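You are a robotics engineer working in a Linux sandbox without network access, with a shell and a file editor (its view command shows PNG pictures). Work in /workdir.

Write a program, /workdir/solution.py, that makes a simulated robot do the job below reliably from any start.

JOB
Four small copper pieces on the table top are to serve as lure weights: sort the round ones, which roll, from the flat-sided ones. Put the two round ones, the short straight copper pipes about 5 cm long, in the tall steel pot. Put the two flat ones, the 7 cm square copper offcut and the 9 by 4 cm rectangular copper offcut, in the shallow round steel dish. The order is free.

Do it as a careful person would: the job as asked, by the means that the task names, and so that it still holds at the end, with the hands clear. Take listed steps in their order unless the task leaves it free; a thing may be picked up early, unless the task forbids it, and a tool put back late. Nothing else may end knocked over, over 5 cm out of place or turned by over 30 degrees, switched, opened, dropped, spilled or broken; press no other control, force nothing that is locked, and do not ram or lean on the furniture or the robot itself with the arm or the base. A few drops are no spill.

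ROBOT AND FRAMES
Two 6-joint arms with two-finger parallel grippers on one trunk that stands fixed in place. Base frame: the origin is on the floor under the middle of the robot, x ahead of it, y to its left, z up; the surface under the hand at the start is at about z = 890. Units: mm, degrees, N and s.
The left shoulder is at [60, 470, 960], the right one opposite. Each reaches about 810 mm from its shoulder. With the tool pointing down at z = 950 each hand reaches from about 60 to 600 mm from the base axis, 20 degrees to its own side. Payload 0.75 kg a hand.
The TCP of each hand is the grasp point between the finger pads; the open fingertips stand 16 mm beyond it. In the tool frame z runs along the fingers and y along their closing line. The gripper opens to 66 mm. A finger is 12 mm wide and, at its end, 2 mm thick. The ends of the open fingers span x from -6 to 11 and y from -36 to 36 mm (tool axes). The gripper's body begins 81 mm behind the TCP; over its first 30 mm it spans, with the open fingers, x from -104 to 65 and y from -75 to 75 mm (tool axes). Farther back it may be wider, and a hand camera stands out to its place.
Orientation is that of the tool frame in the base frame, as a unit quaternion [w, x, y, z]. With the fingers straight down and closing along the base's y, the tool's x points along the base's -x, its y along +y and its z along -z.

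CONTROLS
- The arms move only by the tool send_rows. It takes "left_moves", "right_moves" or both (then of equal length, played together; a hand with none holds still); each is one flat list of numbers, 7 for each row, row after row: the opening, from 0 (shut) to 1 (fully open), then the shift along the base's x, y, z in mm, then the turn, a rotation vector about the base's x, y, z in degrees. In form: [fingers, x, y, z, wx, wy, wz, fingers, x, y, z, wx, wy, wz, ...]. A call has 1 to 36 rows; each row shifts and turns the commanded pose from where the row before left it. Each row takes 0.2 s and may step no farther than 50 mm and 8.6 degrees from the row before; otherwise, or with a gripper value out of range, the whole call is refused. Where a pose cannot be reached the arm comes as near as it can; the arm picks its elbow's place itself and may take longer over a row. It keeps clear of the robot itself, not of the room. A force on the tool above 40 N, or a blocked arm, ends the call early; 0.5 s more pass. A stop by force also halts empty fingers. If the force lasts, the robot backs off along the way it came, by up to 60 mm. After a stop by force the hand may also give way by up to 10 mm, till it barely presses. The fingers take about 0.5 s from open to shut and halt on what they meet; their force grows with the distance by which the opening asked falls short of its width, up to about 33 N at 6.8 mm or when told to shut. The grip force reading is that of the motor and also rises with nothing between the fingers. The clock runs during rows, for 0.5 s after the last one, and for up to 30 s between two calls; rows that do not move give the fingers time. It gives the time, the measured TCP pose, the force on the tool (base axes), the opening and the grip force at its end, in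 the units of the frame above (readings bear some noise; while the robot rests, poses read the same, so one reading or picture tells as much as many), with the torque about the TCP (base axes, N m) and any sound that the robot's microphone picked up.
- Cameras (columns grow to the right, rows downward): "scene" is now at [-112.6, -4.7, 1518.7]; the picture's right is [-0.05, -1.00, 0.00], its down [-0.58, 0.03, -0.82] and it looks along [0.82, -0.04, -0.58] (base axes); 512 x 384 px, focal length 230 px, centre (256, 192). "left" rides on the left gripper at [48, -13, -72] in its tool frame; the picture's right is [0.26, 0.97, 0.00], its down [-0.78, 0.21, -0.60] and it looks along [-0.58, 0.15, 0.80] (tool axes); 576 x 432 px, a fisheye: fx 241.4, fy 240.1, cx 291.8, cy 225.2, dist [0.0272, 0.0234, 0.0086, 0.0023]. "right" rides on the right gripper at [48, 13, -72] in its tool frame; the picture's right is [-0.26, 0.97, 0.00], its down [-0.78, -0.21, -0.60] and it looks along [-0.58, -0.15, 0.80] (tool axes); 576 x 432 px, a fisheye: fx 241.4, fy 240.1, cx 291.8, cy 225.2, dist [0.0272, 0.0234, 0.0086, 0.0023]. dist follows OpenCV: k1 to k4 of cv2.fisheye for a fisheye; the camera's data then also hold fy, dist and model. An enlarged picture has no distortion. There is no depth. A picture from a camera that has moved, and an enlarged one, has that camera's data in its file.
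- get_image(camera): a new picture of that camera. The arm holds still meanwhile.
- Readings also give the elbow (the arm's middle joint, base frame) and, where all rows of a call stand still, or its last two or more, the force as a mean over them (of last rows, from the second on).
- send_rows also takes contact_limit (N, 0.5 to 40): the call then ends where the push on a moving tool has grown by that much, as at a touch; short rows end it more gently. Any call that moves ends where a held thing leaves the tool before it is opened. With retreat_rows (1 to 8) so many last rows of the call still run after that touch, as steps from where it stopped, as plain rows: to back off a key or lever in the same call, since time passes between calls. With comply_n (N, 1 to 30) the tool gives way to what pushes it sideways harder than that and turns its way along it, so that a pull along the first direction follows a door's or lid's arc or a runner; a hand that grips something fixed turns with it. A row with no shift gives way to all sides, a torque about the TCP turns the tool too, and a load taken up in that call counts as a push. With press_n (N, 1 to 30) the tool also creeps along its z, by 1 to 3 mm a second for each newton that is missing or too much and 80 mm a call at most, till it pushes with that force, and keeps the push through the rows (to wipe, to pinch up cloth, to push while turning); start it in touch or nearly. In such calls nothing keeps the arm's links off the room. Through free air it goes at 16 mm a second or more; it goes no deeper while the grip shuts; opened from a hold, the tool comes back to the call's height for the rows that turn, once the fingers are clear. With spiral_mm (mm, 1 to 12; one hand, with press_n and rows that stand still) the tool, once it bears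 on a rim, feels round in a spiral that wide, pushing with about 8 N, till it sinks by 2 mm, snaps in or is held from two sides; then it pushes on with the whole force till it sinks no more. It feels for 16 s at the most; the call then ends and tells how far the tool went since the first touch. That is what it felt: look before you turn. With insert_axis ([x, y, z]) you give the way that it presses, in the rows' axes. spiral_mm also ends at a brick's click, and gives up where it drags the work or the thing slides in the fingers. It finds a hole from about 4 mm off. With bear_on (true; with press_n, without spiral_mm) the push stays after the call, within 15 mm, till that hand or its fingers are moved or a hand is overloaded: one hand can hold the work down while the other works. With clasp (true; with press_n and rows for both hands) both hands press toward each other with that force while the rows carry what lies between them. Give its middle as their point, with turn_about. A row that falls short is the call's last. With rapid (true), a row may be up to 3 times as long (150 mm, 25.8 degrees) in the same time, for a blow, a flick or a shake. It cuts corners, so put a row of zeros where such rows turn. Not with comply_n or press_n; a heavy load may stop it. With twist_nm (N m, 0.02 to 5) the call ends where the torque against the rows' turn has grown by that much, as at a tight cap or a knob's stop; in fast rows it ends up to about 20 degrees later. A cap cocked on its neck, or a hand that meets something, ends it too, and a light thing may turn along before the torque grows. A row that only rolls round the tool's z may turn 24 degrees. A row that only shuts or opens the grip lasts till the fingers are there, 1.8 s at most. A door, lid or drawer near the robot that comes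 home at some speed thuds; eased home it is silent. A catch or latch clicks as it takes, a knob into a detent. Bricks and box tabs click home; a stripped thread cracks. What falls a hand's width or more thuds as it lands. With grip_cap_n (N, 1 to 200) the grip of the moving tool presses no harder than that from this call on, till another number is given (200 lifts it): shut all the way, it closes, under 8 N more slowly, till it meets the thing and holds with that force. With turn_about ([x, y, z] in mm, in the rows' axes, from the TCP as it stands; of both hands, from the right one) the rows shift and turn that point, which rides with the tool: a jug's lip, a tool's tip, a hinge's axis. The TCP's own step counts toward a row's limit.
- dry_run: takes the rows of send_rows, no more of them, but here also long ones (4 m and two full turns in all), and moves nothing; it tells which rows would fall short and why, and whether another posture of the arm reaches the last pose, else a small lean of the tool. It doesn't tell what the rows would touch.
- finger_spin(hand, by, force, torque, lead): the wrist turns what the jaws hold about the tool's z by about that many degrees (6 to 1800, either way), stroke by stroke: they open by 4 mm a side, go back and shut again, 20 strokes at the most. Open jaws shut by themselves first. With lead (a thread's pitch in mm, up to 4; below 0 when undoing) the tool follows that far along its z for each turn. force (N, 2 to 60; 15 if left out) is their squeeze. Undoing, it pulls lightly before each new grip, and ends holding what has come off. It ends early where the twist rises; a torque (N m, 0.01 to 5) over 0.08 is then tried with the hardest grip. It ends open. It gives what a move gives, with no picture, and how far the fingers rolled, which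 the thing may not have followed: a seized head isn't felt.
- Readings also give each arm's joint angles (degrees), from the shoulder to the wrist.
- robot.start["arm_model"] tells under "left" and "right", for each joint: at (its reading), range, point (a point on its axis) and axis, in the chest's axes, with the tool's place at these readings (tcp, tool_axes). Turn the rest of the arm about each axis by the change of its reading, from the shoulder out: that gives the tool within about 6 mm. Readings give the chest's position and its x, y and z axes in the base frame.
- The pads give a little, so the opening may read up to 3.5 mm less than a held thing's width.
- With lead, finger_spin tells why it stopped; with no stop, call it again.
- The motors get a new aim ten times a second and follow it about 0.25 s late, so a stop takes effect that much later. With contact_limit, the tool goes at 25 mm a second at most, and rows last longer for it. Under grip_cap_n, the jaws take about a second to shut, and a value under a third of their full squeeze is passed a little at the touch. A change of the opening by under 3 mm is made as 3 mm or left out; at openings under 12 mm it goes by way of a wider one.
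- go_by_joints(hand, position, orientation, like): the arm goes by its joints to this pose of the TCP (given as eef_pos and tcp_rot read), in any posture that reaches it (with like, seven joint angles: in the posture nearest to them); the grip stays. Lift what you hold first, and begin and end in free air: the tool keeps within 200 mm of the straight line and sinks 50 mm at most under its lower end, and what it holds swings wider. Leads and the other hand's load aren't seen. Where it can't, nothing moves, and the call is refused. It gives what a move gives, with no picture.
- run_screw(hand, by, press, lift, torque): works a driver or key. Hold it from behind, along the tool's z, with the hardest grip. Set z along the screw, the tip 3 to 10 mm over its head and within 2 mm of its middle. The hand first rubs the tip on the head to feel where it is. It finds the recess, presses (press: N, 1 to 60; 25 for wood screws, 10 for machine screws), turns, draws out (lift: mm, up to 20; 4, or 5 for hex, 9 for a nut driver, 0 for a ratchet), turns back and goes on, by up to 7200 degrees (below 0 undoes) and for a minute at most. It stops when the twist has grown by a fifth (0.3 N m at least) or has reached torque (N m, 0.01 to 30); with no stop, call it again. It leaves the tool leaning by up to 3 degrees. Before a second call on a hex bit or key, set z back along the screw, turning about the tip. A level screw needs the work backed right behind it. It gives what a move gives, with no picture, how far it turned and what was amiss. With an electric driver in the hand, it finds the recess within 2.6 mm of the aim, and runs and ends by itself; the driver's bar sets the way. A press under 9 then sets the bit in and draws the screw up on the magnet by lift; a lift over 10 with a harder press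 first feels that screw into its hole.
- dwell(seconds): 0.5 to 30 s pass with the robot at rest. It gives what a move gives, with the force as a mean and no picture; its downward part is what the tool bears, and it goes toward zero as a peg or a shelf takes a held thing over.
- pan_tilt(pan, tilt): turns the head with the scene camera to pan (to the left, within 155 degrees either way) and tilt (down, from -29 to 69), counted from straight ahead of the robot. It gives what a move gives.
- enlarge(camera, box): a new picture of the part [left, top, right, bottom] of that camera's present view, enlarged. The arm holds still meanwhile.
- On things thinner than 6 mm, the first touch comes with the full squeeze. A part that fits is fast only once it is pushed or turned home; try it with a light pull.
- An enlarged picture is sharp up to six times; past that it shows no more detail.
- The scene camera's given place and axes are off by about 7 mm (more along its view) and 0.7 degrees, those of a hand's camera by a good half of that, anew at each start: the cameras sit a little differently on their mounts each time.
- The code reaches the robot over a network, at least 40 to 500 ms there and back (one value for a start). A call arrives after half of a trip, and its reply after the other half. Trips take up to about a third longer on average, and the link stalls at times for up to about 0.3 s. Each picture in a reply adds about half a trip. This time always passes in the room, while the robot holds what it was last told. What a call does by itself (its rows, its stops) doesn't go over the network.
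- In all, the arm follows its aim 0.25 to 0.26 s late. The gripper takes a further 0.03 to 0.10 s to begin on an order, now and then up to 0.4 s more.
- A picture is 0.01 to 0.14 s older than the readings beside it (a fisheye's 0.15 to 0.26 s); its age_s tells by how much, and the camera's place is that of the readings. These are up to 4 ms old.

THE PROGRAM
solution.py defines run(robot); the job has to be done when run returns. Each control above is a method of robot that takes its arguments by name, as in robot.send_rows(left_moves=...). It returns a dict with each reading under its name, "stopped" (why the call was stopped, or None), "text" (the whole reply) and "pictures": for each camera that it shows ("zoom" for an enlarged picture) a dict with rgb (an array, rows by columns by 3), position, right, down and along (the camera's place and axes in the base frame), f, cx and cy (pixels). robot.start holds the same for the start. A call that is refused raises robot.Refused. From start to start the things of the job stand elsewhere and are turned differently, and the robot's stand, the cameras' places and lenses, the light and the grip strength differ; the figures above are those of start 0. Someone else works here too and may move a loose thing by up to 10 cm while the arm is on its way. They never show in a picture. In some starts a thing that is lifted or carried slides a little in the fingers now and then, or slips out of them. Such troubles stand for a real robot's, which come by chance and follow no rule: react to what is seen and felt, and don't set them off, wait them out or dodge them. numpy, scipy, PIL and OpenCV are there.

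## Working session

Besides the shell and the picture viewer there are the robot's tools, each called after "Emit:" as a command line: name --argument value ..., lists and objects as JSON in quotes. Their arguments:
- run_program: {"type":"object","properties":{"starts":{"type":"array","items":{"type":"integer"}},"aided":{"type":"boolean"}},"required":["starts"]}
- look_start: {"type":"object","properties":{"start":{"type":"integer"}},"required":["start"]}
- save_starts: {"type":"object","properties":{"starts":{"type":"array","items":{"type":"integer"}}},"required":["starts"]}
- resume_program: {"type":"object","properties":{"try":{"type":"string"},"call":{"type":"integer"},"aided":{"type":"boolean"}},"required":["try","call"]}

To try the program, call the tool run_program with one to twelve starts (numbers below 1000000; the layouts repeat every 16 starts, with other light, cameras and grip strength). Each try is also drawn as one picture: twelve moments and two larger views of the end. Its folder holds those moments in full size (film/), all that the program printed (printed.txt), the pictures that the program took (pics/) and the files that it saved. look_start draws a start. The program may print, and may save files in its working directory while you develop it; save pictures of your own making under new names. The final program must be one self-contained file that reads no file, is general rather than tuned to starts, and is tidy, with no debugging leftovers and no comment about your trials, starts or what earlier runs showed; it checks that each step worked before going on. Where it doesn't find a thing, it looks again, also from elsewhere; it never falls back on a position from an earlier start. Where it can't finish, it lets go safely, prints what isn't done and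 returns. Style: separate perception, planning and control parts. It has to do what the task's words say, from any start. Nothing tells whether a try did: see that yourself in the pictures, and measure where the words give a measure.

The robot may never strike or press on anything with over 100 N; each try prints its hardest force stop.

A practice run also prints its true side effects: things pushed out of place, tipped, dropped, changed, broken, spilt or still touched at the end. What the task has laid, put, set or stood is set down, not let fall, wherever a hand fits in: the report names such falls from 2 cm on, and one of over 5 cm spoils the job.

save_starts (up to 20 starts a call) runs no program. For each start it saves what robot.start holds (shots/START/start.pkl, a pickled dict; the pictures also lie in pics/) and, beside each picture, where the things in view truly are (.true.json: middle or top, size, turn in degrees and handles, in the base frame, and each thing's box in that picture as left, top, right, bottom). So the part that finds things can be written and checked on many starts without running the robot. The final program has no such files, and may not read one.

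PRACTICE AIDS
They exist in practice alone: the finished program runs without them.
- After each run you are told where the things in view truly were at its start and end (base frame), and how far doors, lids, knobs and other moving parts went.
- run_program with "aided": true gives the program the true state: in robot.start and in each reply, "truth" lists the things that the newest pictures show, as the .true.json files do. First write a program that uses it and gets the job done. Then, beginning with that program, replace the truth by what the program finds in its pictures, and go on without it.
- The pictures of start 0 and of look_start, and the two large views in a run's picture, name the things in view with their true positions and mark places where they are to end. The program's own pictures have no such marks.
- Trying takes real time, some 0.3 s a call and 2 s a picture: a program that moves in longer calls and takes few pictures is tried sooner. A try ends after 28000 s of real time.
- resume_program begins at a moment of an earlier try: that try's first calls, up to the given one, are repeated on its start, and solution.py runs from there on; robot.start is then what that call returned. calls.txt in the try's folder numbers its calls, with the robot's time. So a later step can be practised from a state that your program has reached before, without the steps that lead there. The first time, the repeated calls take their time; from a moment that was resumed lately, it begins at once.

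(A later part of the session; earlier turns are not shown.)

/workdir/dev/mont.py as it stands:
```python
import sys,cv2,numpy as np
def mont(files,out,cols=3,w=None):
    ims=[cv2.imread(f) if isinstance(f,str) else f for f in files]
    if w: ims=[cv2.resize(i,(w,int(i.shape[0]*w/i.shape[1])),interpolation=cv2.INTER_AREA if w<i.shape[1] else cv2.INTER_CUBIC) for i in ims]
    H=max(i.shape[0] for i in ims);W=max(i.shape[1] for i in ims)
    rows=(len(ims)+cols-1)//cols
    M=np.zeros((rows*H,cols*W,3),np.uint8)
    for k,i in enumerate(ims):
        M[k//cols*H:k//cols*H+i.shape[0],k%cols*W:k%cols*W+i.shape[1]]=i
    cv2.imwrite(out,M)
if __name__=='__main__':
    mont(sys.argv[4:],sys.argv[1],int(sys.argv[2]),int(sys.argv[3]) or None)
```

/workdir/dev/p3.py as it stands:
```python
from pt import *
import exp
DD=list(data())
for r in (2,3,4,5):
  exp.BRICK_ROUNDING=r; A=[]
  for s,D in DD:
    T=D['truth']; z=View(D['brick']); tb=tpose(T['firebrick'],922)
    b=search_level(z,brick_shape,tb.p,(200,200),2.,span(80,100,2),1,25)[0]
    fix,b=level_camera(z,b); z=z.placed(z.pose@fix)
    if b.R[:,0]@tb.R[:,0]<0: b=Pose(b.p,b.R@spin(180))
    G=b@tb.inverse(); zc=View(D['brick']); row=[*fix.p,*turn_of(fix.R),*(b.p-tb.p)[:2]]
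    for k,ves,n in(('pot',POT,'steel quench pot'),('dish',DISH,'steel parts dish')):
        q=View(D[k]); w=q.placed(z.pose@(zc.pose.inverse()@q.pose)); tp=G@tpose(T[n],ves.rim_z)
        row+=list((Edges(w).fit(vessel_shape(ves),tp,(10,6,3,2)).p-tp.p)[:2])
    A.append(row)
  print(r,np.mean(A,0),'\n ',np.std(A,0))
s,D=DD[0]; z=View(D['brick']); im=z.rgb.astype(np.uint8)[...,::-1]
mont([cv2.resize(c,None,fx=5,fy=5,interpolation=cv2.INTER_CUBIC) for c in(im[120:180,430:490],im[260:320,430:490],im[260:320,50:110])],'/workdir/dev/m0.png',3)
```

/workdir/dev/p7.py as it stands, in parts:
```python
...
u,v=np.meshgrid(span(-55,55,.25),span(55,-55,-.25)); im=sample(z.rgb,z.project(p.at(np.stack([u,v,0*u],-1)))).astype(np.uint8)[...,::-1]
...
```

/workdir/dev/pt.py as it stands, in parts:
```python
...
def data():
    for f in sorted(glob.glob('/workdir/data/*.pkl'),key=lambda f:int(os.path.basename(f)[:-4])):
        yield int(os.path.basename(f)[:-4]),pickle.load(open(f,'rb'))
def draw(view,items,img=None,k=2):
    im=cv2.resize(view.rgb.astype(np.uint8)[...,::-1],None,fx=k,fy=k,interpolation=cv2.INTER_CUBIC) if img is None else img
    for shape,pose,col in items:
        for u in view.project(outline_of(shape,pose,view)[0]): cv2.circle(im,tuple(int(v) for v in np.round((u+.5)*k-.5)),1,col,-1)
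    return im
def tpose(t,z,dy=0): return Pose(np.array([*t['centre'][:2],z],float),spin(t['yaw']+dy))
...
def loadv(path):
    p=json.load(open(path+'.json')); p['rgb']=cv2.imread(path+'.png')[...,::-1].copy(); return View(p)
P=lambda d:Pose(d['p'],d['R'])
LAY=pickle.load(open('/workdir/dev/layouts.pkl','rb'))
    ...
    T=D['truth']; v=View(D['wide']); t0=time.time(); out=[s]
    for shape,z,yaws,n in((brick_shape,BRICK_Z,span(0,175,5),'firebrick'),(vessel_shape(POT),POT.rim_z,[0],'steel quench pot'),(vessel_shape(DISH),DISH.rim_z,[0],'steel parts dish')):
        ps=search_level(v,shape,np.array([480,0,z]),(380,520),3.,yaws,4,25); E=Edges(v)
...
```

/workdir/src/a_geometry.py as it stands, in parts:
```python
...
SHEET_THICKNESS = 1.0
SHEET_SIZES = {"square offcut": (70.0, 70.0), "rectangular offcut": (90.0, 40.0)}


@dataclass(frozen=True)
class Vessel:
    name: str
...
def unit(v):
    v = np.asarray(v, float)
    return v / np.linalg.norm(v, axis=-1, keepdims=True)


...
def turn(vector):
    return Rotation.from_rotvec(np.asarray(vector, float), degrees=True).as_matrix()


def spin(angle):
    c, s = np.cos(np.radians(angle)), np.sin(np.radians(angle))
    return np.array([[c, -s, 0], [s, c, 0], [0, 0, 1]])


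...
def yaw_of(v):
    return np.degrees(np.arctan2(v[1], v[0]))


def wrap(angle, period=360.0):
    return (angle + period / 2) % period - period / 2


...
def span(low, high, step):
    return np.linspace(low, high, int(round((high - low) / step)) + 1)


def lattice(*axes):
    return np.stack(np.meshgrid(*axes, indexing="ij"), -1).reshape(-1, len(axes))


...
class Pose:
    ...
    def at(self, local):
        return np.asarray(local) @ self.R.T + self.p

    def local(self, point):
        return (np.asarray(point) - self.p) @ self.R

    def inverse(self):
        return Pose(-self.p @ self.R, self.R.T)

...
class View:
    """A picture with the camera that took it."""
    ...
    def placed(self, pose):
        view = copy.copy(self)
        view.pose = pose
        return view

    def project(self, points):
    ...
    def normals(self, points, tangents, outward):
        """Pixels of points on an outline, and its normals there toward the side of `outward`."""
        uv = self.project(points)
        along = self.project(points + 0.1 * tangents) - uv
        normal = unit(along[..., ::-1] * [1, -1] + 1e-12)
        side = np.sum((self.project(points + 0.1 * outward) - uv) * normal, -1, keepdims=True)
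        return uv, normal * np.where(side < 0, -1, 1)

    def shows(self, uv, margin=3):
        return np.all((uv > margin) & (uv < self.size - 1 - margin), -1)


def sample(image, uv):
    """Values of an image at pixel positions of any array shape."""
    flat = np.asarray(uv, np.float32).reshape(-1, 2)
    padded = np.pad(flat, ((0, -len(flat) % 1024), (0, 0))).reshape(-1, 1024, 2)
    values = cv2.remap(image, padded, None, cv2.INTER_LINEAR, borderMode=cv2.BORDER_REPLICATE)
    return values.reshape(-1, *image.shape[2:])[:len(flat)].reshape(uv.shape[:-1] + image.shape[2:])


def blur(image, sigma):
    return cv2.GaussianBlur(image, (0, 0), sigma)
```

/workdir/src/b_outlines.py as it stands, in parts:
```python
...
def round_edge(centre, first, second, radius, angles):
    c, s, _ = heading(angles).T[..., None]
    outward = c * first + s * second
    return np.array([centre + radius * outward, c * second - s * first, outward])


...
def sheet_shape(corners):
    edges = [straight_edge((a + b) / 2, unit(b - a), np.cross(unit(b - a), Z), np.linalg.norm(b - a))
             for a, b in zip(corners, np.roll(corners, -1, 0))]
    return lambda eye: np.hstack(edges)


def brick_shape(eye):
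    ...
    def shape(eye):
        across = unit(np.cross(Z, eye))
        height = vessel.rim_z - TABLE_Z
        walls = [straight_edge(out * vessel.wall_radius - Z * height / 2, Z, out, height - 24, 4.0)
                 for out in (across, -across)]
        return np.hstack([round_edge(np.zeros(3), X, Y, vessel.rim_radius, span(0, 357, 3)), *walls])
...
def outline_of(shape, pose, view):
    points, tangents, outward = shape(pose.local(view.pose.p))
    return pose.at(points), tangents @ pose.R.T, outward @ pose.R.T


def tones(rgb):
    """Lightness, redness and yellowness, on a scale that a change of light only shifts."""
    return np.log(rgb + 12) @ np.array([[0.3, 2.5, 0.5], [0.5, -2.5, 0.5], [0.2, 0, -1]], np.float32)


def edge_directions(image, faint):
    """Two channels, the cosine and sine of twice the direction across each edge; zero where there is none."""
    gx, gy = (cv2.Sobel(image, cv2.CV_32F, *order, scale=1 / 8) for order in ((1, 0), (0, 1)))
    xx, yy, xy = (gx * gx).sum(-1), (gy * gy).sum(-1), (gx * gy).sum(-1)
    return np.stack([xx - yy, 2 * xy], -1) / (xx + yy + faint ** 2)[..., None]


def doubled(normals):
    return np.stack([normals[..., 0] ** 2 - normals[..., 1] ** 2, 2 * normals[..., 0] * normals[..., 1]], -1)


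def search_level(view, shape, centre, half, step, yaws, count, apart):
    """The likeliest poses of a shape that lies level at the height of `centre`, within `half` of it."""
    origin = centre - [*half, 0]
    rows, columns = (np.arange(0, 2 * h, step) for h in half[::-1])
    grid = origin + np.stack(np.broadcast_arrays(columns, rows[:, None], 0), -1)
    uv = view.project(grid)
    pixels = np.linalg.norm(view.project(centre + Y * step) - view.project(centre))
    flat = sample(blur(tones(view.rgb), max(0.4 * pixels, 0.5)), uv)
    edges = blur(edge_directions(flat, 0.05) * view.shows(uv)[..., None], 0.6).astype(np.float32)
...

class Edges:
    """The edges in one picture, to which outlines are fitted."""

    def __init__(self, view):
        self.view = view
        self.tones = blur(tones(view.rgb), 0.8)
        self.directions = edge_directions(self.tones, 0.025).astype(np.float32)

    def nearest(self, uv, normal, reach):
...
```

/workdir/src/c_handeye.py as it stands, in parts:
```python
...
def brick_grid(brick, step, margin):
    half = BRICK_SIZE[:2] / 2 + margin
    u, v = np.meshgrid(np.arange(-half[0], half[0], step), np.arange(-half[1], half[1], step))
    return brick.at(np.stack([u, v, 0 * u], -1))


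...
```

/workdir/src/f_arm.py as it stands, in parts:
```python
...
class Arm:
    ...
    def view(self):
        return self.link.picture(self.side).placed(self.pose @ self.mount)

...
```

View /workdir/dev/m0.png

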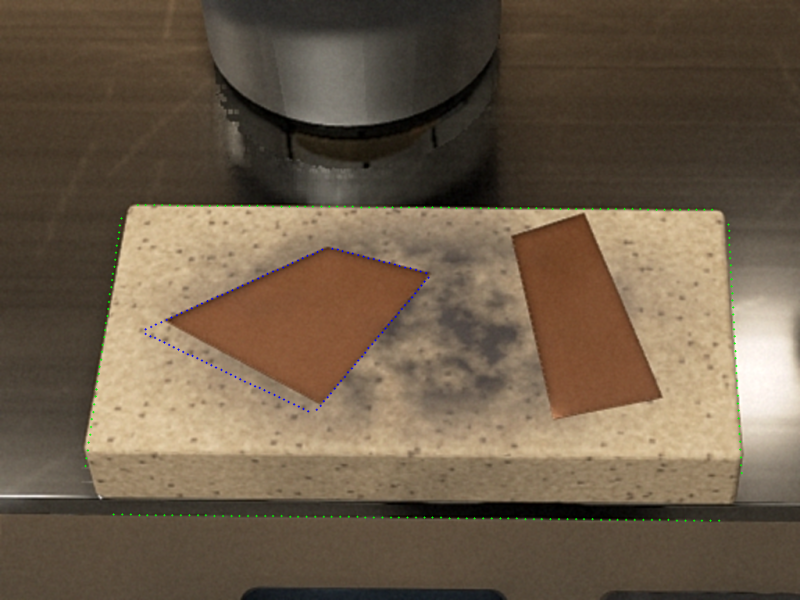

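```bash
cd /workdir; python3 - <<'EOF'
s=open('src/b_outlines.py').read()
a=s.index('class Edges')
s=s[:a]+'''def softened(errors, scale):
    """Errors whose squares add up to a cost that outliers hardly change."""
    return scale * np.sign(errors) * np.sqrt(np.log1p((errors / scale) ** 2))


def nudged(pose, change):
    return Pose(pose.p + [change[0], change[1], 0], spin(change[2]) @ pose.R)


class Edges:
    """The edges in one picture, to which outlines are fitted."""

    def __init__(self, view):
        self.view = view
        self.tones = blur(tones(view.rgb), 0.8)
        self.directions = edge_directions(self.tones, 0.025).astype(np.float32)

    def tones_at(self, points):
        return sample(self.tones, self.view.project(points))

    def nearest(self, uv, normal, reach, inner_tone=None):
        """The strongest edge within reach along each normal, and a weight for it."""
        offsets = span(-reach, reach, 0.25)[:, None, None]
        trials = uv + offsets * normal
        step = np.linalg.norm(sample(self.tones, trials + normal) - sample(self.tones, trials - normal), axis=-1)
        weight = np.clip(np.sum(sample(self.directions, trials) * doubled(normal), -1), 0, 1)
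        if inner_tone is not None:
            unlike = (sample(self.tones, trials - 3 * normal) - inner_tone) / [0.6, 0.4, 0.4]
            weight = weight * np.exp(-np.sum(unlike ** 2, -1))
        strength = np.sqrt(step) * weight * (1 - 0.3 * (offsets[..., 0] / reach) ** 2)
        best = strength.argmax(0), np.arange(len(uv))
        return trials[best], weight[best] * self.view.shows(uv)

    def fit(self, shape, pose, reaches, inner_tone=None):
        """Shifts and turns a level pose onto the edges."""
        for reach in reaches:
            outline = outline_of(shape, pose, self.view)
            uv, normal = self.view.normals(*outline)
            found, weight = self.nearest(uv, normal, reach, inner_tone)
            points = pose.local(outline[0])

            def misfit(change):
                errors = np.sum((self.view.project(nudged(pose, change).at(points)) - found) * normal, -1)
                return np.r_[softened(errors, reach / 4) * weight, change / 10]

            pose = nudged(pose, least_squares(misfit, np.zeros(3), max_nfev=8).x)
        return pose

    def support(self, shape, pose):
        """How well edges run along the whole outline, from -1 to 1."""
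        uv, normal = self.view.normals(*outline_of(shape, pose, self.view))
        return np.mean(np.sum(sample(self.directions, uv) * doubled(normal), -1) * self.view.shows(uv))


def brick_tone(edges, brick):
    """The colour of the brick's clean top, which the colour of copper is judged against."""
    top = edges.tones_at(brick_grid(brick, 4.0, -5)).reshape(-1, 3)
    return np.median(top[top[:, 0] > np.median(top[:, 0])], 0)


def level_camera(view, brick):
    """The head camera's error, as a pose in its own frame, that shows in the brick's known size and height."""
    edges, changes = Edges(view), np.zeros(9)
    tone = brick_tone(edges, brick) - [0.2, 0, 0]
    outline = brick_shape(brick.local(view.pose.p))
    doubt = np.array([8, 8, 12, 1, 1, 1, 100, 100, 100])

    def changed(v):
        return Pose(v[:3], turn(v[3:6])), nudged(brick, v[6:])

    for reach in (18, 8, 3, 2):
        error, pose = changed(changes)
        uv, normal = view.placed(view.pose @ error).normals(*outline_of(lambda _: outline, pose, view))
        found, weight = edges.nearest(uv, normal, reach, tone)

        def misfit(v):
            error, pose = changed(v)
            errors = np.sum((view.placed(view.pose @ error).project(pose.at(outline[0])) - found) * normal, -1)
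            return np.r_[softened(errors, reach / 3) * weight, v / doubt * reach / 2]

        changes = least_squares(misfit, changes).x
    return changed(changes)
'''
open('src/b_outlines.py','w').write(s)
EOF
cd dev; sed -i 's/for r in (2,3,4,5)/for r in (2.8,)/' p3.py; python3 p3.py; python3 p2.py | cut -c1-70; python3 p7.py
```

```text
2.8 [-0.   1.5  3.6  0.1  0.1 -0.1  1.3 -3.5 -1.7 -0.6  0.1 -0.7] 
  [0.  2.5 6.2 0.5 0.3 0.3 2.5 5.7 1.2 0.6 0.5 0.7]
16 fix [ 0.  -1.2 -3.1] [ 0.2 -0.2  0.2] b [ 2.9 -5.6  0. ] -0.4 0.96 
17 fix [-0.   1.5  4. ] [-0.5  0.2 -0.2] b [-3.9  6.6  0. ] -0.1 0.95 
18 fix [ 0.  -0.6 -1.4] [-0.3 -0.   0. ] b [1.8 3.1 0. ] -0.2 0.96 pot
19 fix [ 0.  -0.3 -0.7] [ 0.1 -0.   0. ] b [ 0.9 -3.   0. ] -0.3 0.99 
20 fix [ 0.  -0.5 -1.6] [ 1.3  0.2 -0.2] b [ 0.3 -1.4  0. ] -0.1 0.92 
21 fix [-0.   1.9  4.8] [-0.5  0.3 -0.3] b [ 0.7 -6.8  0. ] 0.3 0.98 p
22 fix [-0.   3.4  8.4] [ 0.7  0.4 -0.4] b [ 4.  -0.4  0. ] 0.7 0.93 p
23 fix [-0.   3.5  8.9] [ 0.1  0.4 -0.3] b [ 1.5 -1.1  0. ] 0.6 0.93 p
24 fix [-0.1  6.  15.1] [-0.1  0.7 -0.6] b [  5.4 -15.5   0. ] -0.6 0.
25 fix [ 0.  -1.3 -3.6] [ 0.5 -0.2  0.2] b [ 4.8 -9.8  0. ] -0.8 0.99 
26 fix [ 0.  -2.6 -6.1] [-0.9 -0.4  0.4] b [-2.1 -7.6  0. ] -0.7 0.97 
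27 fix [-0.   4.1 10.2] [ 0.2 -0.2  0.2] b [3.6 5.7 0. ] 0.6 0.97 pot 
28 fix [ 0. -0. -0.] [-0.2 -0.2  0.2] b [-0.2 -4.6  0. ] 0.4 0.98 pot 
29 fix [-0.   4.3 10.7] [ 0.5  0.1 -0.1] b [-0.9 -8.3  0. ] -0.7 0.97 
31 fix [-0.   3.5  8.9] [ 0.1  0.2 -0.2] b [-0.4 -3.8  0. ] 0.1 0.97 p
[[34.8, 35.1], [-5.4, 25.0], [-35.1, -34.9], [34.8, -34.8]] 0.9718393419983878
[[34.9, 35.0], [-5.1, 25.1], [-35.2, -34.9], [34.8, -34.8]] 0.9799337946973056
[[34.9, 35.0], [-5.1, 25.1], [-35.2, -34.9], [34.8, -34.8]] 0.980029060335077
[[34.9, 35.0], [-5.1, 25.1], [-35.2, -34.9], [34.8, -34.9]] 0.9800455751067251
[ -0.   -4.3 -11. ] [ 0.2  0.2 -0.2] [325.4  32.1 922. ] -90.51867678643279 0.9775754018472625 [1298.7 1298.7] [330.3 102.1]
```

```bash
cd /workdir; python3 - <<'EOF'
s=open('src/a_geometry.py').read()
a=s.index('SHEET_SIZES'); b=s.index('\n',a)
s=s[:a]+'''SHEET_CORNERS = {"square offcut": np.array([[35, 35, 0], [-5, 25, 0], [-35, -35, 0], [35, -35, 0]], float),
                 "rectangular offcut": np.array([[40.5, 15, 0], [-45, 20, 0], [-45, -20, 0], [45, -15, 0]])}'''+s[b:]
s=s.replace('''@dataclass
class Pose:''','''def inset(corners, points):
    """How far points lie inside a level convex polygon that runs anticlockwise; below zero outside."""
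    inward = np.cross(Z, unit(np.roll(corners, -1, 0) - corners))
    return np.min(np.sum((np.asarray(points)[..., None, :] - corners) * inward, -1), -1)


@dataclass
class Pose:''')
open('src/a_geometry.py','w').write(s)
s=open('src/b_outlines.py').read()
a=s.index('def search_level'); b=s.index('def softened')
s=s[:a]+'''def coppery(tone, brick_tone):
    return np.clip((tone[..., 1] - brick_tone[1]) / 0.3, 0, 1)


def search_level(view, shape, centre, half, step, yaws, count, body=None, tone=None):
    """The likeliest poses of a shape that lies level at the height of `centre`, within `half` of it.

    With `body`, points on the thing, it counts too that these look like copper beside the brick's `tone`.
    """
    rows, columns = (np.arange(-h, h, step) for h in half[::-1])
    grid = centre + np.stack(np.broadcast_arrays(columns, rows[:, None], 0), -1)
    uv = view.project(grid)
    pixels = np.linalg.norm(view.project(centre + Y * step) - view.project(centre))
    flat = sample(blur(tones(view.rgb), max(0.4 * pixels, 0.5)), uv)
    layers = [*np.moveaxis(edge_directions(flat, 0.05), -1, 0)] + ([] if body is None else [coppery(flat, tone)])
    layers = [blur((layer * view.shows(uv)).astype(np.float32), 0.6) for layer in layers]
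    eye = view.pose.p - centre

    def flattened(points):
        return (eye + (points - eye) * eye[2] / (eye[2] - points[:, 2:]))[:, :2] / step

    def mean_over(layer, cells, weights):
        reach = int(np.abs(cells).max()) + 2
        kernel = np.zeros((2 * reach + 1, 2 * reach + 1), np.float32)
        np.add.at(kernel, tuple(np.round(cells + reach).astype(int).T[::-1]), weights / len(cells))
        return cv2.filter2D(layer, -1, kernel, borderType=cv2.BORDER_CONSTANT)

    best, best_yaw = np.full(grid.shape[:2], -1.0), np.zeros(grid.shape[:2])
    for yaw in yaws:
        points, tangents, _ = shape(eye @ spin(yaw)) @ spin(yaw).T
        cells = flattened(points)
        across = doubled(unit((flattened(points + tangents) - cells)[:, ::-1] * [1, -1] + 1e-9))
        score = mean_over(layers[0], cells, across[:, 0]) + mean_over(layers[1], cells, across[:, 1])
        if body is not None:
            score += 0.5 * mean_over(layers[2], flattened(body @ spin(yaw).T), 1.0)
        best, best_yaw = np.maximum(best, score), np.where(score > best, yaw, best_yaw)
    poses = []
    for _ in range(count):
        cell = np.unravel_index(best.argmax(), best.shape)
        poses.append(Pose(grid[cell], spin(best_yaw[cell])))
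        best[np.linalg.norm(grid - grid[cell], axis=-1) < 8 * step] = -1
    return poses


'''+s[b:]
open('src/b_outlines.py','w').write(s)
EOF
cd dev; cat > p4.py <<'EOF'
from pt import *
def body_of(c):
    g=lattice(span(-48,48,3),span(-48,48,3),[0]); return g[inset(c,g)>2]
PB=lattice(span(-18,18,3),span(-5,5,2.5),[0])
def cases():
    for s,D in data():
        yield s,View(D['brick']).placed(P(D['fixed'])),P(D['G']),P(D['b']),D['truth']
    for n in('078','103','145','164','204'):
        z=loadv(f'../runs/008_start5/pics/{n}_zoom'); T=LAY[5]; tb=tpose(T['firebrick'],922)
        b=search_level(z,brick_shape,tb.p,(200,200),2.,span(-100,-80,2),1)[0]; fix,b=level_camera(z,b); yield n,z.placed(z.pose@fix),b@tb.inverse(),b,T
for s,z,G,b,T in cases():
    E=Edges(z); t0=time.time(); tone=brick_tone(E,b); out=[s]
    for n,c in zip(('sq','rect'),SHEET_CORNERS.values()):
        sh=sheet_shape(c); tp=G@tpose(T[n],923); body=body_of(c); out+=[n]
        for i,p in enumerate(search_level(z,sh,b.p+Z,(110,160),1.5,span(0,356,4),3,body,tone)):
            p=E.fit(sh,p,(5,2)); out+=([np.r_[(p.p-tp.p)[:2],wrap(yaw_of(p.R[:,0])-yaw_of(tp.R[:,0]))]] if i==0 else [])+['%.2f/%.2f'%(E.support(sh,p),coppery(E.tones_at(p.at(body)),tone).mean())]
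    out+=['\n      pipe']
    for i,p in enumerate(search_level(z,pipe_shape,b.p+Z*8.5,(110,160),1.,span(0,175,5),5,PB,tone)):
        p=E.fit(pipe_shape,p,(3,2)); tp=min([G@tpose(T[n],930.5,90) for n in('p45','p46')],key=lambda t:np.linalg.norm(t.p-p.p))
        out+=[np.r_[(p.p-tp.p)[:2],wrap(yaw_of(p.R[:,0])-yaw_of(tp.R[:,0]),180)].round(0 if i>1 else 1),'%.2f/%.2f'%(E.support(pipe_shape,p),coppery(E.tones_at(p.at(PB)),tone).mean())]
    print(*out,round(time.time()-t0,1))
EOF
python3 p4.py | sed 's/  */ /g'
```

```text
16 sq [-1.2 -0.3 0.1] 0.88/0.97 0.39/0.95 0.37/0.89 rect [-1. -0.1 -0.2] 0.96/1.00 0.63/0.92 0.55/0.89 
 pipe [-1.3 -0.5 -0.6] 0.87/1.00 [-6.8 -1.5 -0.5] 0.83/0.95 [-12. 2. -1.] 0.56/1.00 [10. 16. 4.] 0.51/1.00 [-14. -3. -9.] 0.64/1.00 1.5
17 sq [-1. -0.4 -0.5] 0.87/0.99 0.35/0.98 0.56/0.68 rect [-0.5 -0.1 0.2] 0.80/1.00 0.71/0.50 0.52/0.78 
 pipe [-1.2 0. 1.4] 0.86/1.00 [-0.9 -0.3 0.6] 0.81/0.97 [-11. 3. 3.] 0.55/0.99 [ 8. -3. 1.] 0.58/1.00 [-13. -19. 3.] 0.53/1.00 1.6
18 sq [-0.8 -0.3 0.5] 0.88/0.99 0.37/0.91 0.52/0.66 rect [-1. -0.4 -0.3] 0.88/0.99 0.55/0.81 0.53/0.91 
 pipe [-0.8 -0.3 0.2] 0.87/1.00 [-0.8 0.1 0.2] 0.85/0.95 [-11. 2. 1.] 0.61/0.99 [-11. -2. 0.] 0.58/0.97 [-26. -17. 3.] 0.52/1.00 1.6
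19 sq [-0.5 0.1 -0.1] 0.89/0.89 0.48/0.80 0.42/0.71 rect [-0.2 0.2 -0.4] 0.82/0.78 0.55/0.84 0.47/0.77 
 pipe [-0.2 -0.4 0.1] 0.84/0.86 [-5.4 22.9 2.2] 0.59/1.00 [-10. 2. 2.] 0.52/0.96 [-12. 20. 2.] 0.56/0.88 [7. 5. 5.] 0.38/0.88 1.5
20 sq [-0.6 0. -0.6] 0.92/0.98 0.45/0.91 0.44/0.75 rect [-0.7 0.1 0.4] 0.89/0.97 0.57/0.76 0.48/0.84 
 pipe [-8. 1.3 9.9] 0.75/0.94 [-0.6 0.1 -1.8] 0.80/0.89 [-25. 1. 3.] 0.52/1.00 [ -7. -3. -15.] 0.62/0.96 [-27. -19. 5.] 0.52/1.00 1.4
21 sq [-0.4 0.1 -0.5] 0.88/1.00 0.39/0.97 0.33/0.93 rect [-0.4 0. -0.2] 0.94/1.00 0.69/0.95 0.58/0.81 
 pipe [ 0.4 0.2 -0.2] 0.84/1.00 [ 0.4 -0. 0.9] 0.82/0.99 [10. 3. -1.] 0.58/1.00 [-10. -1. -5.] 0.49/0.99 [-11. -2. 1.] 0.63/1.00 1.4
22 sq [-0.5 -0.2 0. ] 0.89/0.98 0.36/0.94 0.50/0.76 rect [-0.5 0.1 -0.6] 0.73/0.86 0.57/0.80 0.46/0.85 
 pipe [-8.8 -2.2 -0.8] 0.66/1.00 [-24.8 -1.7 3.1] 0.53/1.00 [ -7. -1. -14.] 0.60/0.97 [-0. 0. 1.] 0.78/0.87 [-0. 0. 0.] 0.75/0.91 1.5
23 sq [-0.5 0. 0.2] 0.86/0.99 0.44/0.87 0.62/0.55 rect [-1.6 0. -0.4] 0.85/0.94 0.59/0.83 0.49/0.81 
 pipe [0.1 0. 0.7] 0.79/0.99 [-1. 0.4 -0.2] 0.70/1.00 [-10. 1. -2.] 0.54/1.00 [-10. -3. 0.] 0.60/1.00 [ 9. -0. -3.] 0.54/1.00 1.6
24 sq [-0.7 0.2 0.4] 0.88/1.00 0.37/0.97 0.49/0.73 rect [-0.7 0.4 -0.5] 0.84/0.85 0.48/0.80 0.45/0.83 
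 pipe [-0.5 -0. 1.3] 0.83/0.99 [-10.5 -1.6 0.2] 0.69/1.00 [-11. 3. 5.] 0.61/1.00 [-24. 9. 4.] 0.45/1.00 [-2. 1. 4.] 0.76/0.53 1.6
25 sq [-0.6 -0.1 0.3] 0.89/1.00 0.43/0.95 0.45/0.73 rect [-0.5 0.1 -0.4] 0.83/0.79 0.45/0.81 0.58/0.81 
 pipe [-0.5 -0.3 1.2] 0.82/0.98 [-0.8 0.4 0.3] 0.88/0.80 [-6. 26. 2.] 0.53/1.00 [-14. 20. 2.] 0.47/0.95 [-9. 2. 1.] 0.59/0.93 1.5
26 sq [ 0.2 -2. -0.2] 0.90/0.96 0.46/0.90 0.38/0.89 rect [-0.3 -2. 0.3] 0.96/1.00 0.62/0.81 0.65/0.95 
 pipe [-5.6 -3. -0.9] 0.86/0.92 [ 0.4 -2.8 -0.1] 0.81/0.99 [-13. -5. -3.] 0.70/1.00 [ 15. -15. 3.] 0.58/1.00 [-11. -5. -4.] 0.48/1.00 1.5
27 sq [-0.5 -0.5 -0.4] 0.73/0.99 0.40/0.94 0.34/0.79 rect [-0.2 -0.2 -0.1] 0.90/1.00 0.59/0.92 0.56/0.82 
 pipe [-0.7 -0.2 -0.1] 0.85/1.00 [-0.5 0.2 -0.3] 0.85/0.93 [-13. -0. -0.] 0.67/1.00 [ 6. -0. 0.] 0.56/1.00 [ 10. -20. 3.] 0.48/1.00 1.6
28 sq [-0.8 0. -0.7] 0.85/1.00 0.39/0.94 0.48/0.71 rect [-0.4 0.1 0.2] 0.95/1.00 0.57/0.89 0.65/0.93 
 pipe [-0.7 -0. 0.1] 0.85/1.00 [-0.7 0.5 -1. ] 0.82/1.00 [-8. 4. 2.] 0.56/1.00 [15. 12. 2.] 0.61/1.00 [-11. -3. 1.] 0.56/1.00 1.7
29 sq [-0.4 -0.8 0.3] 0.86/0.97 0.46/0.75 0.37/0.83 rect [-0.7 -0.1 0.2] 0.83/0.99 0.50/0.90 0.54/0.82 
 pipe [-1.2 0.4 1.1] 0.88/0.97 [-0.4 0.2 -0.2] 0.84/0.83 [-32. 8. 4.] 0.54/1.00 [-22. 14. 4.] 0.51/1.00 [-17. 17. 3.] 0.53/1.00 1.6
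31 sq [-0.5 0.1 -0.6] 0.87/0.95 0.35/0.79 0.40/0.84 rect [-0.2 0.2 -0.3] 0.93/1.00 0.56/0.80 0.49/0.87 
 pipe [ 0. -0.1 0.4] 0.74/1.00 [-8.1 -0.5 -7.8] 0.56/0.98 [ 9. -4. 0.] 0.55/0.95 [11. 20. 2.] 0.49/1.00 [-17. 21. 3.] 0.45/1.00 1.5
078 sq [-0.3 -0.2 -0.5] 0.98/1.00 0.31/0.90 0.36/0.90 rect [-0.5 -0. 0. ] 0.98/1.00 0.69/0.96 0.63/0.95 
 pipe [-34.8 -19.7 89.7] 0.35/0.92 [-15.1 -22.7 3.1] 0.38/1.00 [-20. -2. -3.] 0.40/1.00 [ 15. -14. 3.] 0.39/1.00 [ 8. 2. -3.] 0.37/1.00 1.5
103 sq [-0.3 -0.2 -0.5] 0.98/1.00 0.29/0.90 0.36/0.92 rect [-41.4 0.9 -0.3] 0.95/1.00 0.92/1.00 0.95/1.00 
 pipe [-76.4 -19.2 85.9] 0.43/0.94 [-24.6 -12.6 2.8] 0.39/1.00 [-56. -22. 4.] 0.39/1.00 [-32. 4. -4.] 0.36/1.00 [-61. -1. -3.] 0.38/0.99 1.5
145 sq [ 0. -0.2 -0.5] 0.98/1.00 0.31/0.90 0.36/0.90 rect [ 4.9 81.7 -48.6] 0.45/0.81 0.44/0.77 0.32/0.87 
 pipe [-29.5 -29.2 -0.6] 0.39/1.00 [-35.4 -4.7 89.9] 0.37/1.00 [-20. -35. -1.] 0.36/1.00 [-31. 3. 90.] 0.32/1.00 [-17. 13. -27.] 0.32/0.96 1.6
164 sq [-54.3 -26.4 -0.6] 0.96/0.97 0.41/0.89 0.25/0.88 rect [-48.2 74.1 108.1] 0.29/0.86 0.44/0.74 0.41/0.71 
 pipe [-69.7 -12.9 -27.1] 0.35/0.97 [-89.6 -31. 89.5] 0.39/0.91 [-40. 42. 59.] 0.34/1.00 [-59. -30. -27.] 0.29/1.00 [-59. 41. -46.] 0.36/0.97 1.6
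204 sq [ 78. -107.9 -59.3] 0.45/0.36 0.60/0.04 0.55/0.05 rect [ 66. -15.2 -107.4] 0.42/0.24 0.54/0.03 0.50/0.03 
 pipe [ 64.9 -26.3 -48.5] 0.44/0.17 [ 37. -41.3 75.6] 0.36/0.01 [-74. -39. 78.] 0.41/0.15 [ 76. 13. -13.] 0.24/0.35 [ 67. -36. -55.] 0.33/0.21 1.6
```

```bash
cd /workdir/dev; cat > p8.py <<'EOF'
from pt import *
ims=[];r=[];l=[]
for s,D in data():
    if s not in(16,20,22,24,26,31,19): continue
    z=View(D['brick']).placed(P(D['fixed'])); G=P(D['G']); b=P(D['b']); E=Edges(z); tone=brick_tone(E,b)
    n='p45' if s in(16,26) else 'p46'
    tp=G@tpose(D['truth'][n],930.5,90); u=z.project(tp.p).astype(int); sl=np.s_[u[1]-40:u[1]+45,max(u[0]-48,0):u[0]+48]
    big=draw(z,[(pipe_shape,tp,(0,255,0))],k=4)[4*(u[1]-40):4*(u[1]+45),4*max(u[0]-48,0):4*(u[0]+48)]
    ims.append(big); t=E.tones[sl]-tone
    r.append(cv2.applyColorMap(np.clip(t[...,1]*160,0,255).astype(np.uint8),cv2.COLORMAP_TURBO))
    l.append(cv2.applyColorMap(np.clip(t[...,0]*120+190,0,255).astype(np.uint8),cv2.COLORMAP_TURBO))
mont(ims+r+l,'m0.png',7,220)
EOF
python3 p8.py
```

```text
(no output)
```

View /workdir/dev/m0.png

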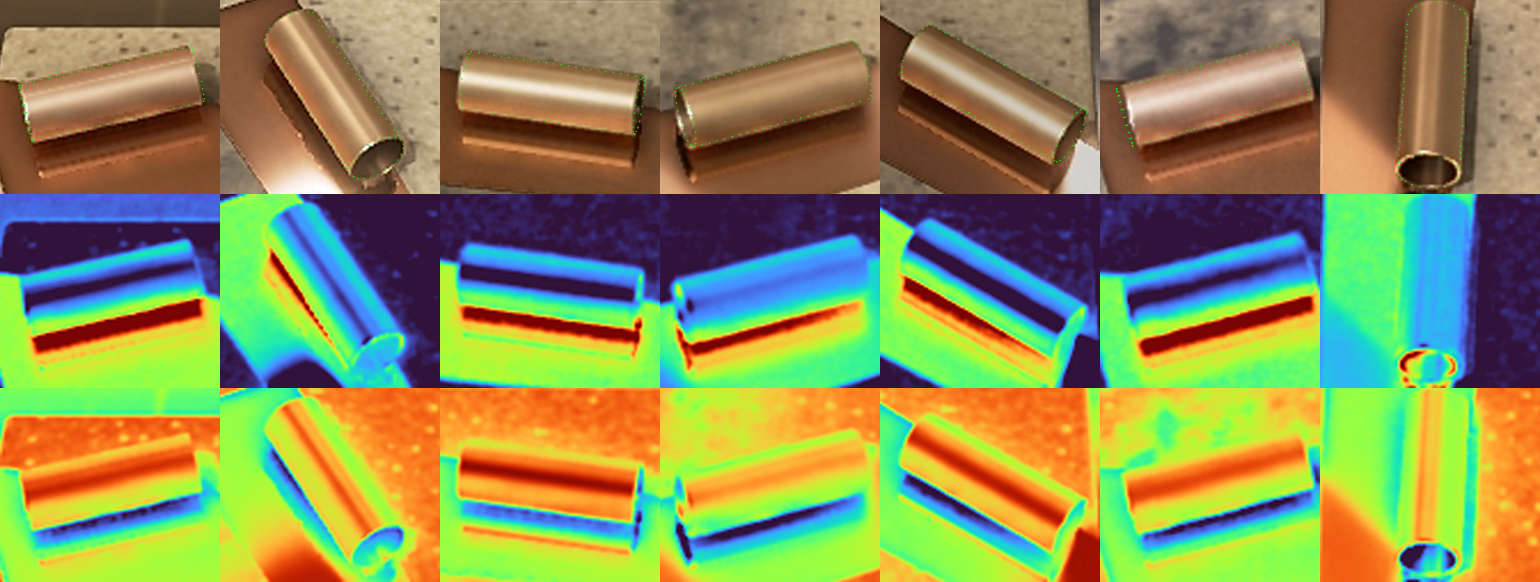

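```bash
cd /workdir; python3 - <<'EOF'
s=open('src/b_outlines.py').read()
s=s.replace('''def coppery(tone, brick_tone):
    return np.clip((tone[..., 1] - brick_tone[1]) / 0.3, 0, 1)
''','''def ramp(value, low, high):
    return np.clip((value - low) / (high - low), 0, 1)


def sheet_colour(tone):
    """How much a tone, counted from that of the brick, looks like copper sheet."""
    return ramp(tone[..., 1], 0, 0.3)


def pipe_colour(tone):
    """The same for a pipe, which is paler than a sheet and far paler than its mirror image in one."""
    coppery = np.maximum(ramp(tone[..., 1], 0, 0.15), 0.7 * ramp(tone[..., 0], 0, 0.2))
    return coppery - ramp(tone[..., 1], 0.6, 1.1) * (0.5 + 1.5 * ramp(-tone[..., 0], 0.6, 1.1))
''')
s=s.replace("body=None, tone=None):","body=None, colour=None):").replace("With `body`, points on the thing, it counts too that these look like copper beside the brick's `tone`.","With `body`, points on the thing, it counts too how much their tones have its `colour`.").replace("[coppery(flat, tone)]","[colour(flat)]")
open('src/b_outlines.py','w').write(s)
EOF
cd dev; cat > p4.py <<'EOF'
from pt import *
def pipe_body(eye):
    facing=unit(eye*[0,1,1]); return np.vstack([round_edge(X*x,facing,np.cross(facing,X),PIPE_RADIUS,span(-56,56,14))[0] for x in span(-18,18,4)])
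PB=lattice(span(-18,18,3),span(-6,6,2),[0])
def cases():
    for s,D in data():
        yield s,View(D['brick']).placed(P(D['fixed'])),P(D['G']),P(D['b']),D['truth']
    for n in('078','145','204'):
        z=loadv(f'../runs/008_start5/pics/{n}_zoom'); T=LAY[5]; tb=tpose(T['firebrick'],922)
        b=search_level(z,brick_shape,tb.p,(200,200),2.,span(-100,-80,2),1)[0]; fix,b=level_camera(z,b); yield n,z.placed(z.pose@fix),b@tb.inverse(),b,T
for s,z,G,b,T in cases():
    E=Edges(z); t0=time.time(); tone=brick_tone(E,b); out=[s]; col=lambda t:pipe_colour(t-tone); R=[]
    for i,p in enumerate(search_level(z,pipe_shape,b.p+Z*8.5,(110,160),.8,span(0,176,4),8,PB,col)):
        p=E.fit(pipe_shape,p,(3,2)); tp=min([G@tpose(T[n],930.5,90) for n in('p45','p46')],key=lambda t:np.linalg.norm(t.p-p.p))
        e=E.support(pipe_shape,p); c=col(E.tones_at(p.at(pipe_body(p.local(z.pose.p))))).mean()
        R.append((e+.5*c,np.r_[(p.p-tp.p)[:2],wrap(yaw_of(p.R[:,0])-yaw_of(tp.R[:,0]),180)],'%d:%.2f/%.2f'%(i,e,c)))
    R.sort(key=lambda r:-r[0])
    for i,r in enumerate(R[:5]): out+=[r[1].round(1 if i<2 else 0),r[2]]
    print(*out,round(time.time()-t0,1))
EOF
python3 p4.py | sed 's/  */ /g'
```

```text
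16 [-1.5 -0.5 0.1] 0:0.84/1.00 [-0.2 0.2 -1.2] 1:0.84/0.88 [ 6. -4. -5.] 2:0.51/0.90 [-4. 10. 1.] 4:0.53/0.84 [ 6. 1. -9.] 7:0.54/0.74 0.8
17 [-1.2 0. 1.4] 0:0.86/1.00 [-0.9 -0.4 0.6] 1:0.81/0.97 [ 8. -3. 2.] 2:0.58/0.94 [-11. 3. 3.] 3:0.54/0.86 [ 3. -3. 0.] 5:0.48/0.98 0.9
18 [-0.7 -0.4 0.4] 0:0.87/1.00 [-0.9 0.2 0.3] 1:0.85/1.00 [-10. 2. 1.] 2:0.61/0.84 [-25. -17. 3.] 4:0.52/0.91 [10. -3. 0.] 3:0.50/0.92 0.9
19 [-0.2 -0.4 0.1] 0:0.84/0.94 [-0.5 0.3 -0.1] 1:0.79/0.85 [-1. 25. 3.] 4:0.58/0.90 [-8. 22. 2.] 2:0.57/0.92 [-13. 19. 2.] 5:0.56/0.91 0.9
20 [-0.7 -0. -2. ] 0:0.79/1.00 [0.2 0.9 1.8] 1:0.80/0.91 [-6. 1. 2.] 2:0.76/0.30 [-27. -19. 4.] 5:0.51/0.77 [-25. 1. 3.] 3:0.52/0.73 0.9
21 [ 0.3 0.2 -0.2] 1:0.84/1.00 [ 0.4 -0. 0.8] 0:0.82/0.98 [10. 2. -0.] 2:0.59/0.96 [ 7. -4. 0.] 3:0.51/0.89 [-5. 3. 0.] 4:0.48/0.87 0.9
22 [-0.1 0.1 1. ] 0:0.78/0.97 [-0.6 0.4 0.1] 1:0.76/0.99 [-2. 4. -1.] 3:0.48/0.97 [-4. 11. -7.] 5:0.43/0.95 [-25. -2. 3.] 2:0.52/0.75 0.9
23 [0. 0. 0.8] 0:0.79/0.99 [-0.9 0.4 -0.1] 1:0.71/1.00 [ 9. 0. -1.] 2:0.50/0.99 [-10. 1. -2.] 3:0.55/0.78 [-6. 3. 2.] 4:0.49/0.89 0.8
24 [-0.5 -0. 1.4] 0:0.83/0.99 [-1.4 0.5 0.7] 1:0.80/0.90 [-6. 3. 1.] 2:0.58/0.88 [ 6. -4. 1.] 3:0.50/0.90 [-25. 8. 3.] 4:0.47/0.80 0.8
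25 [-0.7 0.3 0. ] 1:0.88/0.93 [-0.5 -0.3 1.2] 0:0.82/1.00 [-6. 26. 2.] 3:0.53/0.84 [-34. 4. 3.] 6:0.52/0.84 [ 4. 4. -1.] 7:0.48/0.91 0.9
26 [ 0.4 -2.9 -0.1] 1:0.80/1.00 [-0.3 -1.3 -1.4] 0:0.87/0.86 [ 7. -1. 0.] 2:0.52/0.96 [-6. -3. -1.] 3:0.86/0.26 [-43. -6. -1.] 4:0.50/0.93 0.8
27 [-0.7 -0.2 -0.2] 0:0.86/1.00 [-0.5 0.1 -0.5] 1:0.85/0.98 [-13. -0. -0.] 4:0.67/0.74 [ 6. -0. -0.] 2:0.56/0.95 [12. -0. 0.] 5:0.48/0.89 0.8
28 [-0.7 -0. 0.2] 0:0.85/1.00 [-0.6 0.4 -0.9] 1:0.83/0.99 [-8. 3. 2.] 3:0.56/0.94 [ 8. -3. 1.] 2:0.54/0.95 [15. 12. 2.] 5:0.61/0.60 0.8
29 [-1.2 0.4 1.1] 1:0.88/0.97 [-0.4 0.2 -0.2] 0:0.84/1.00 [4. 4. 0.] 2:0.55/0.93 [8. 5. 0.] 6:0.47/0.94 [84. 1. 41.] 5:0.42/0.94 0.9
31 [-0.5 0.3 -0.6] 1:0.79/0.94 [ 0. -0.1 0.4] 0:0.73/1.00 [ 9. -4. 0.] 2:0.56/0.94 [11. 20. 3.] 4:0.48/0.93 [-8. -1. -7.] 3:0.51/0.87 0.8
078 [-30. -29.2 -0.6] 1:0.38/0.91 [-35.9 -4.6 89.5] 4:0.37/0.92 [-20. -35. -1.] 5:0.38/0.89 [-20. -2. -3.] 3:0.40/0.84 [-15. -23. 3.] 2:0.37/0.87 0.9
145 [-29.5 -29.3 -0.6] 0:0.39/0.89 [-35.5 -4.7 89.8] 1:0.38/0.91 [-20. -35. -1.] 2:0.36/0.87 [-31. 3. 90.] 3:0.32/0.91 [-36. -25. -1.] 5:0.31/0.90 0.9
204 [100.6 -3.1 76.6] 6:0.27/0.94 [-22.7 -72.4 -14. ] 0:0.39/0.67 [-30. -72. -14.] 1:0.36/0.70 [-38. -72. -14.] 2:0.34/0.69 [ 86. 13. -15.] 7:0.19/0.84 0.8
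```

```bash
cd /workdir; ls runs/007_start5/pics | grep png | tr '\n' ' '; P=runs/008_start5/pics; python3 dev/mont.py dev/m0.png 4 380 $P/119_zoom.png $P/123_zoom.png $P/126_zoom.png $P/130_zoom.png $P/185_zoom.png $P/190_zoom.png $P/193_zoom.png $P/200_zoom.png $(ls runs/007_start5/pics/*left.png | tail -4)
```

```text
000_left.png 000_right.png 000_scene.png 005_scene.png 006_zoom.png 008_left.png 011_left.png 013_left.png 017_left.png 022_left.png 026_left.png 035_left.png 044_left.png 050_left.png 055_left.png 064_left.png 070_scene.png 071_zoom.png 
```

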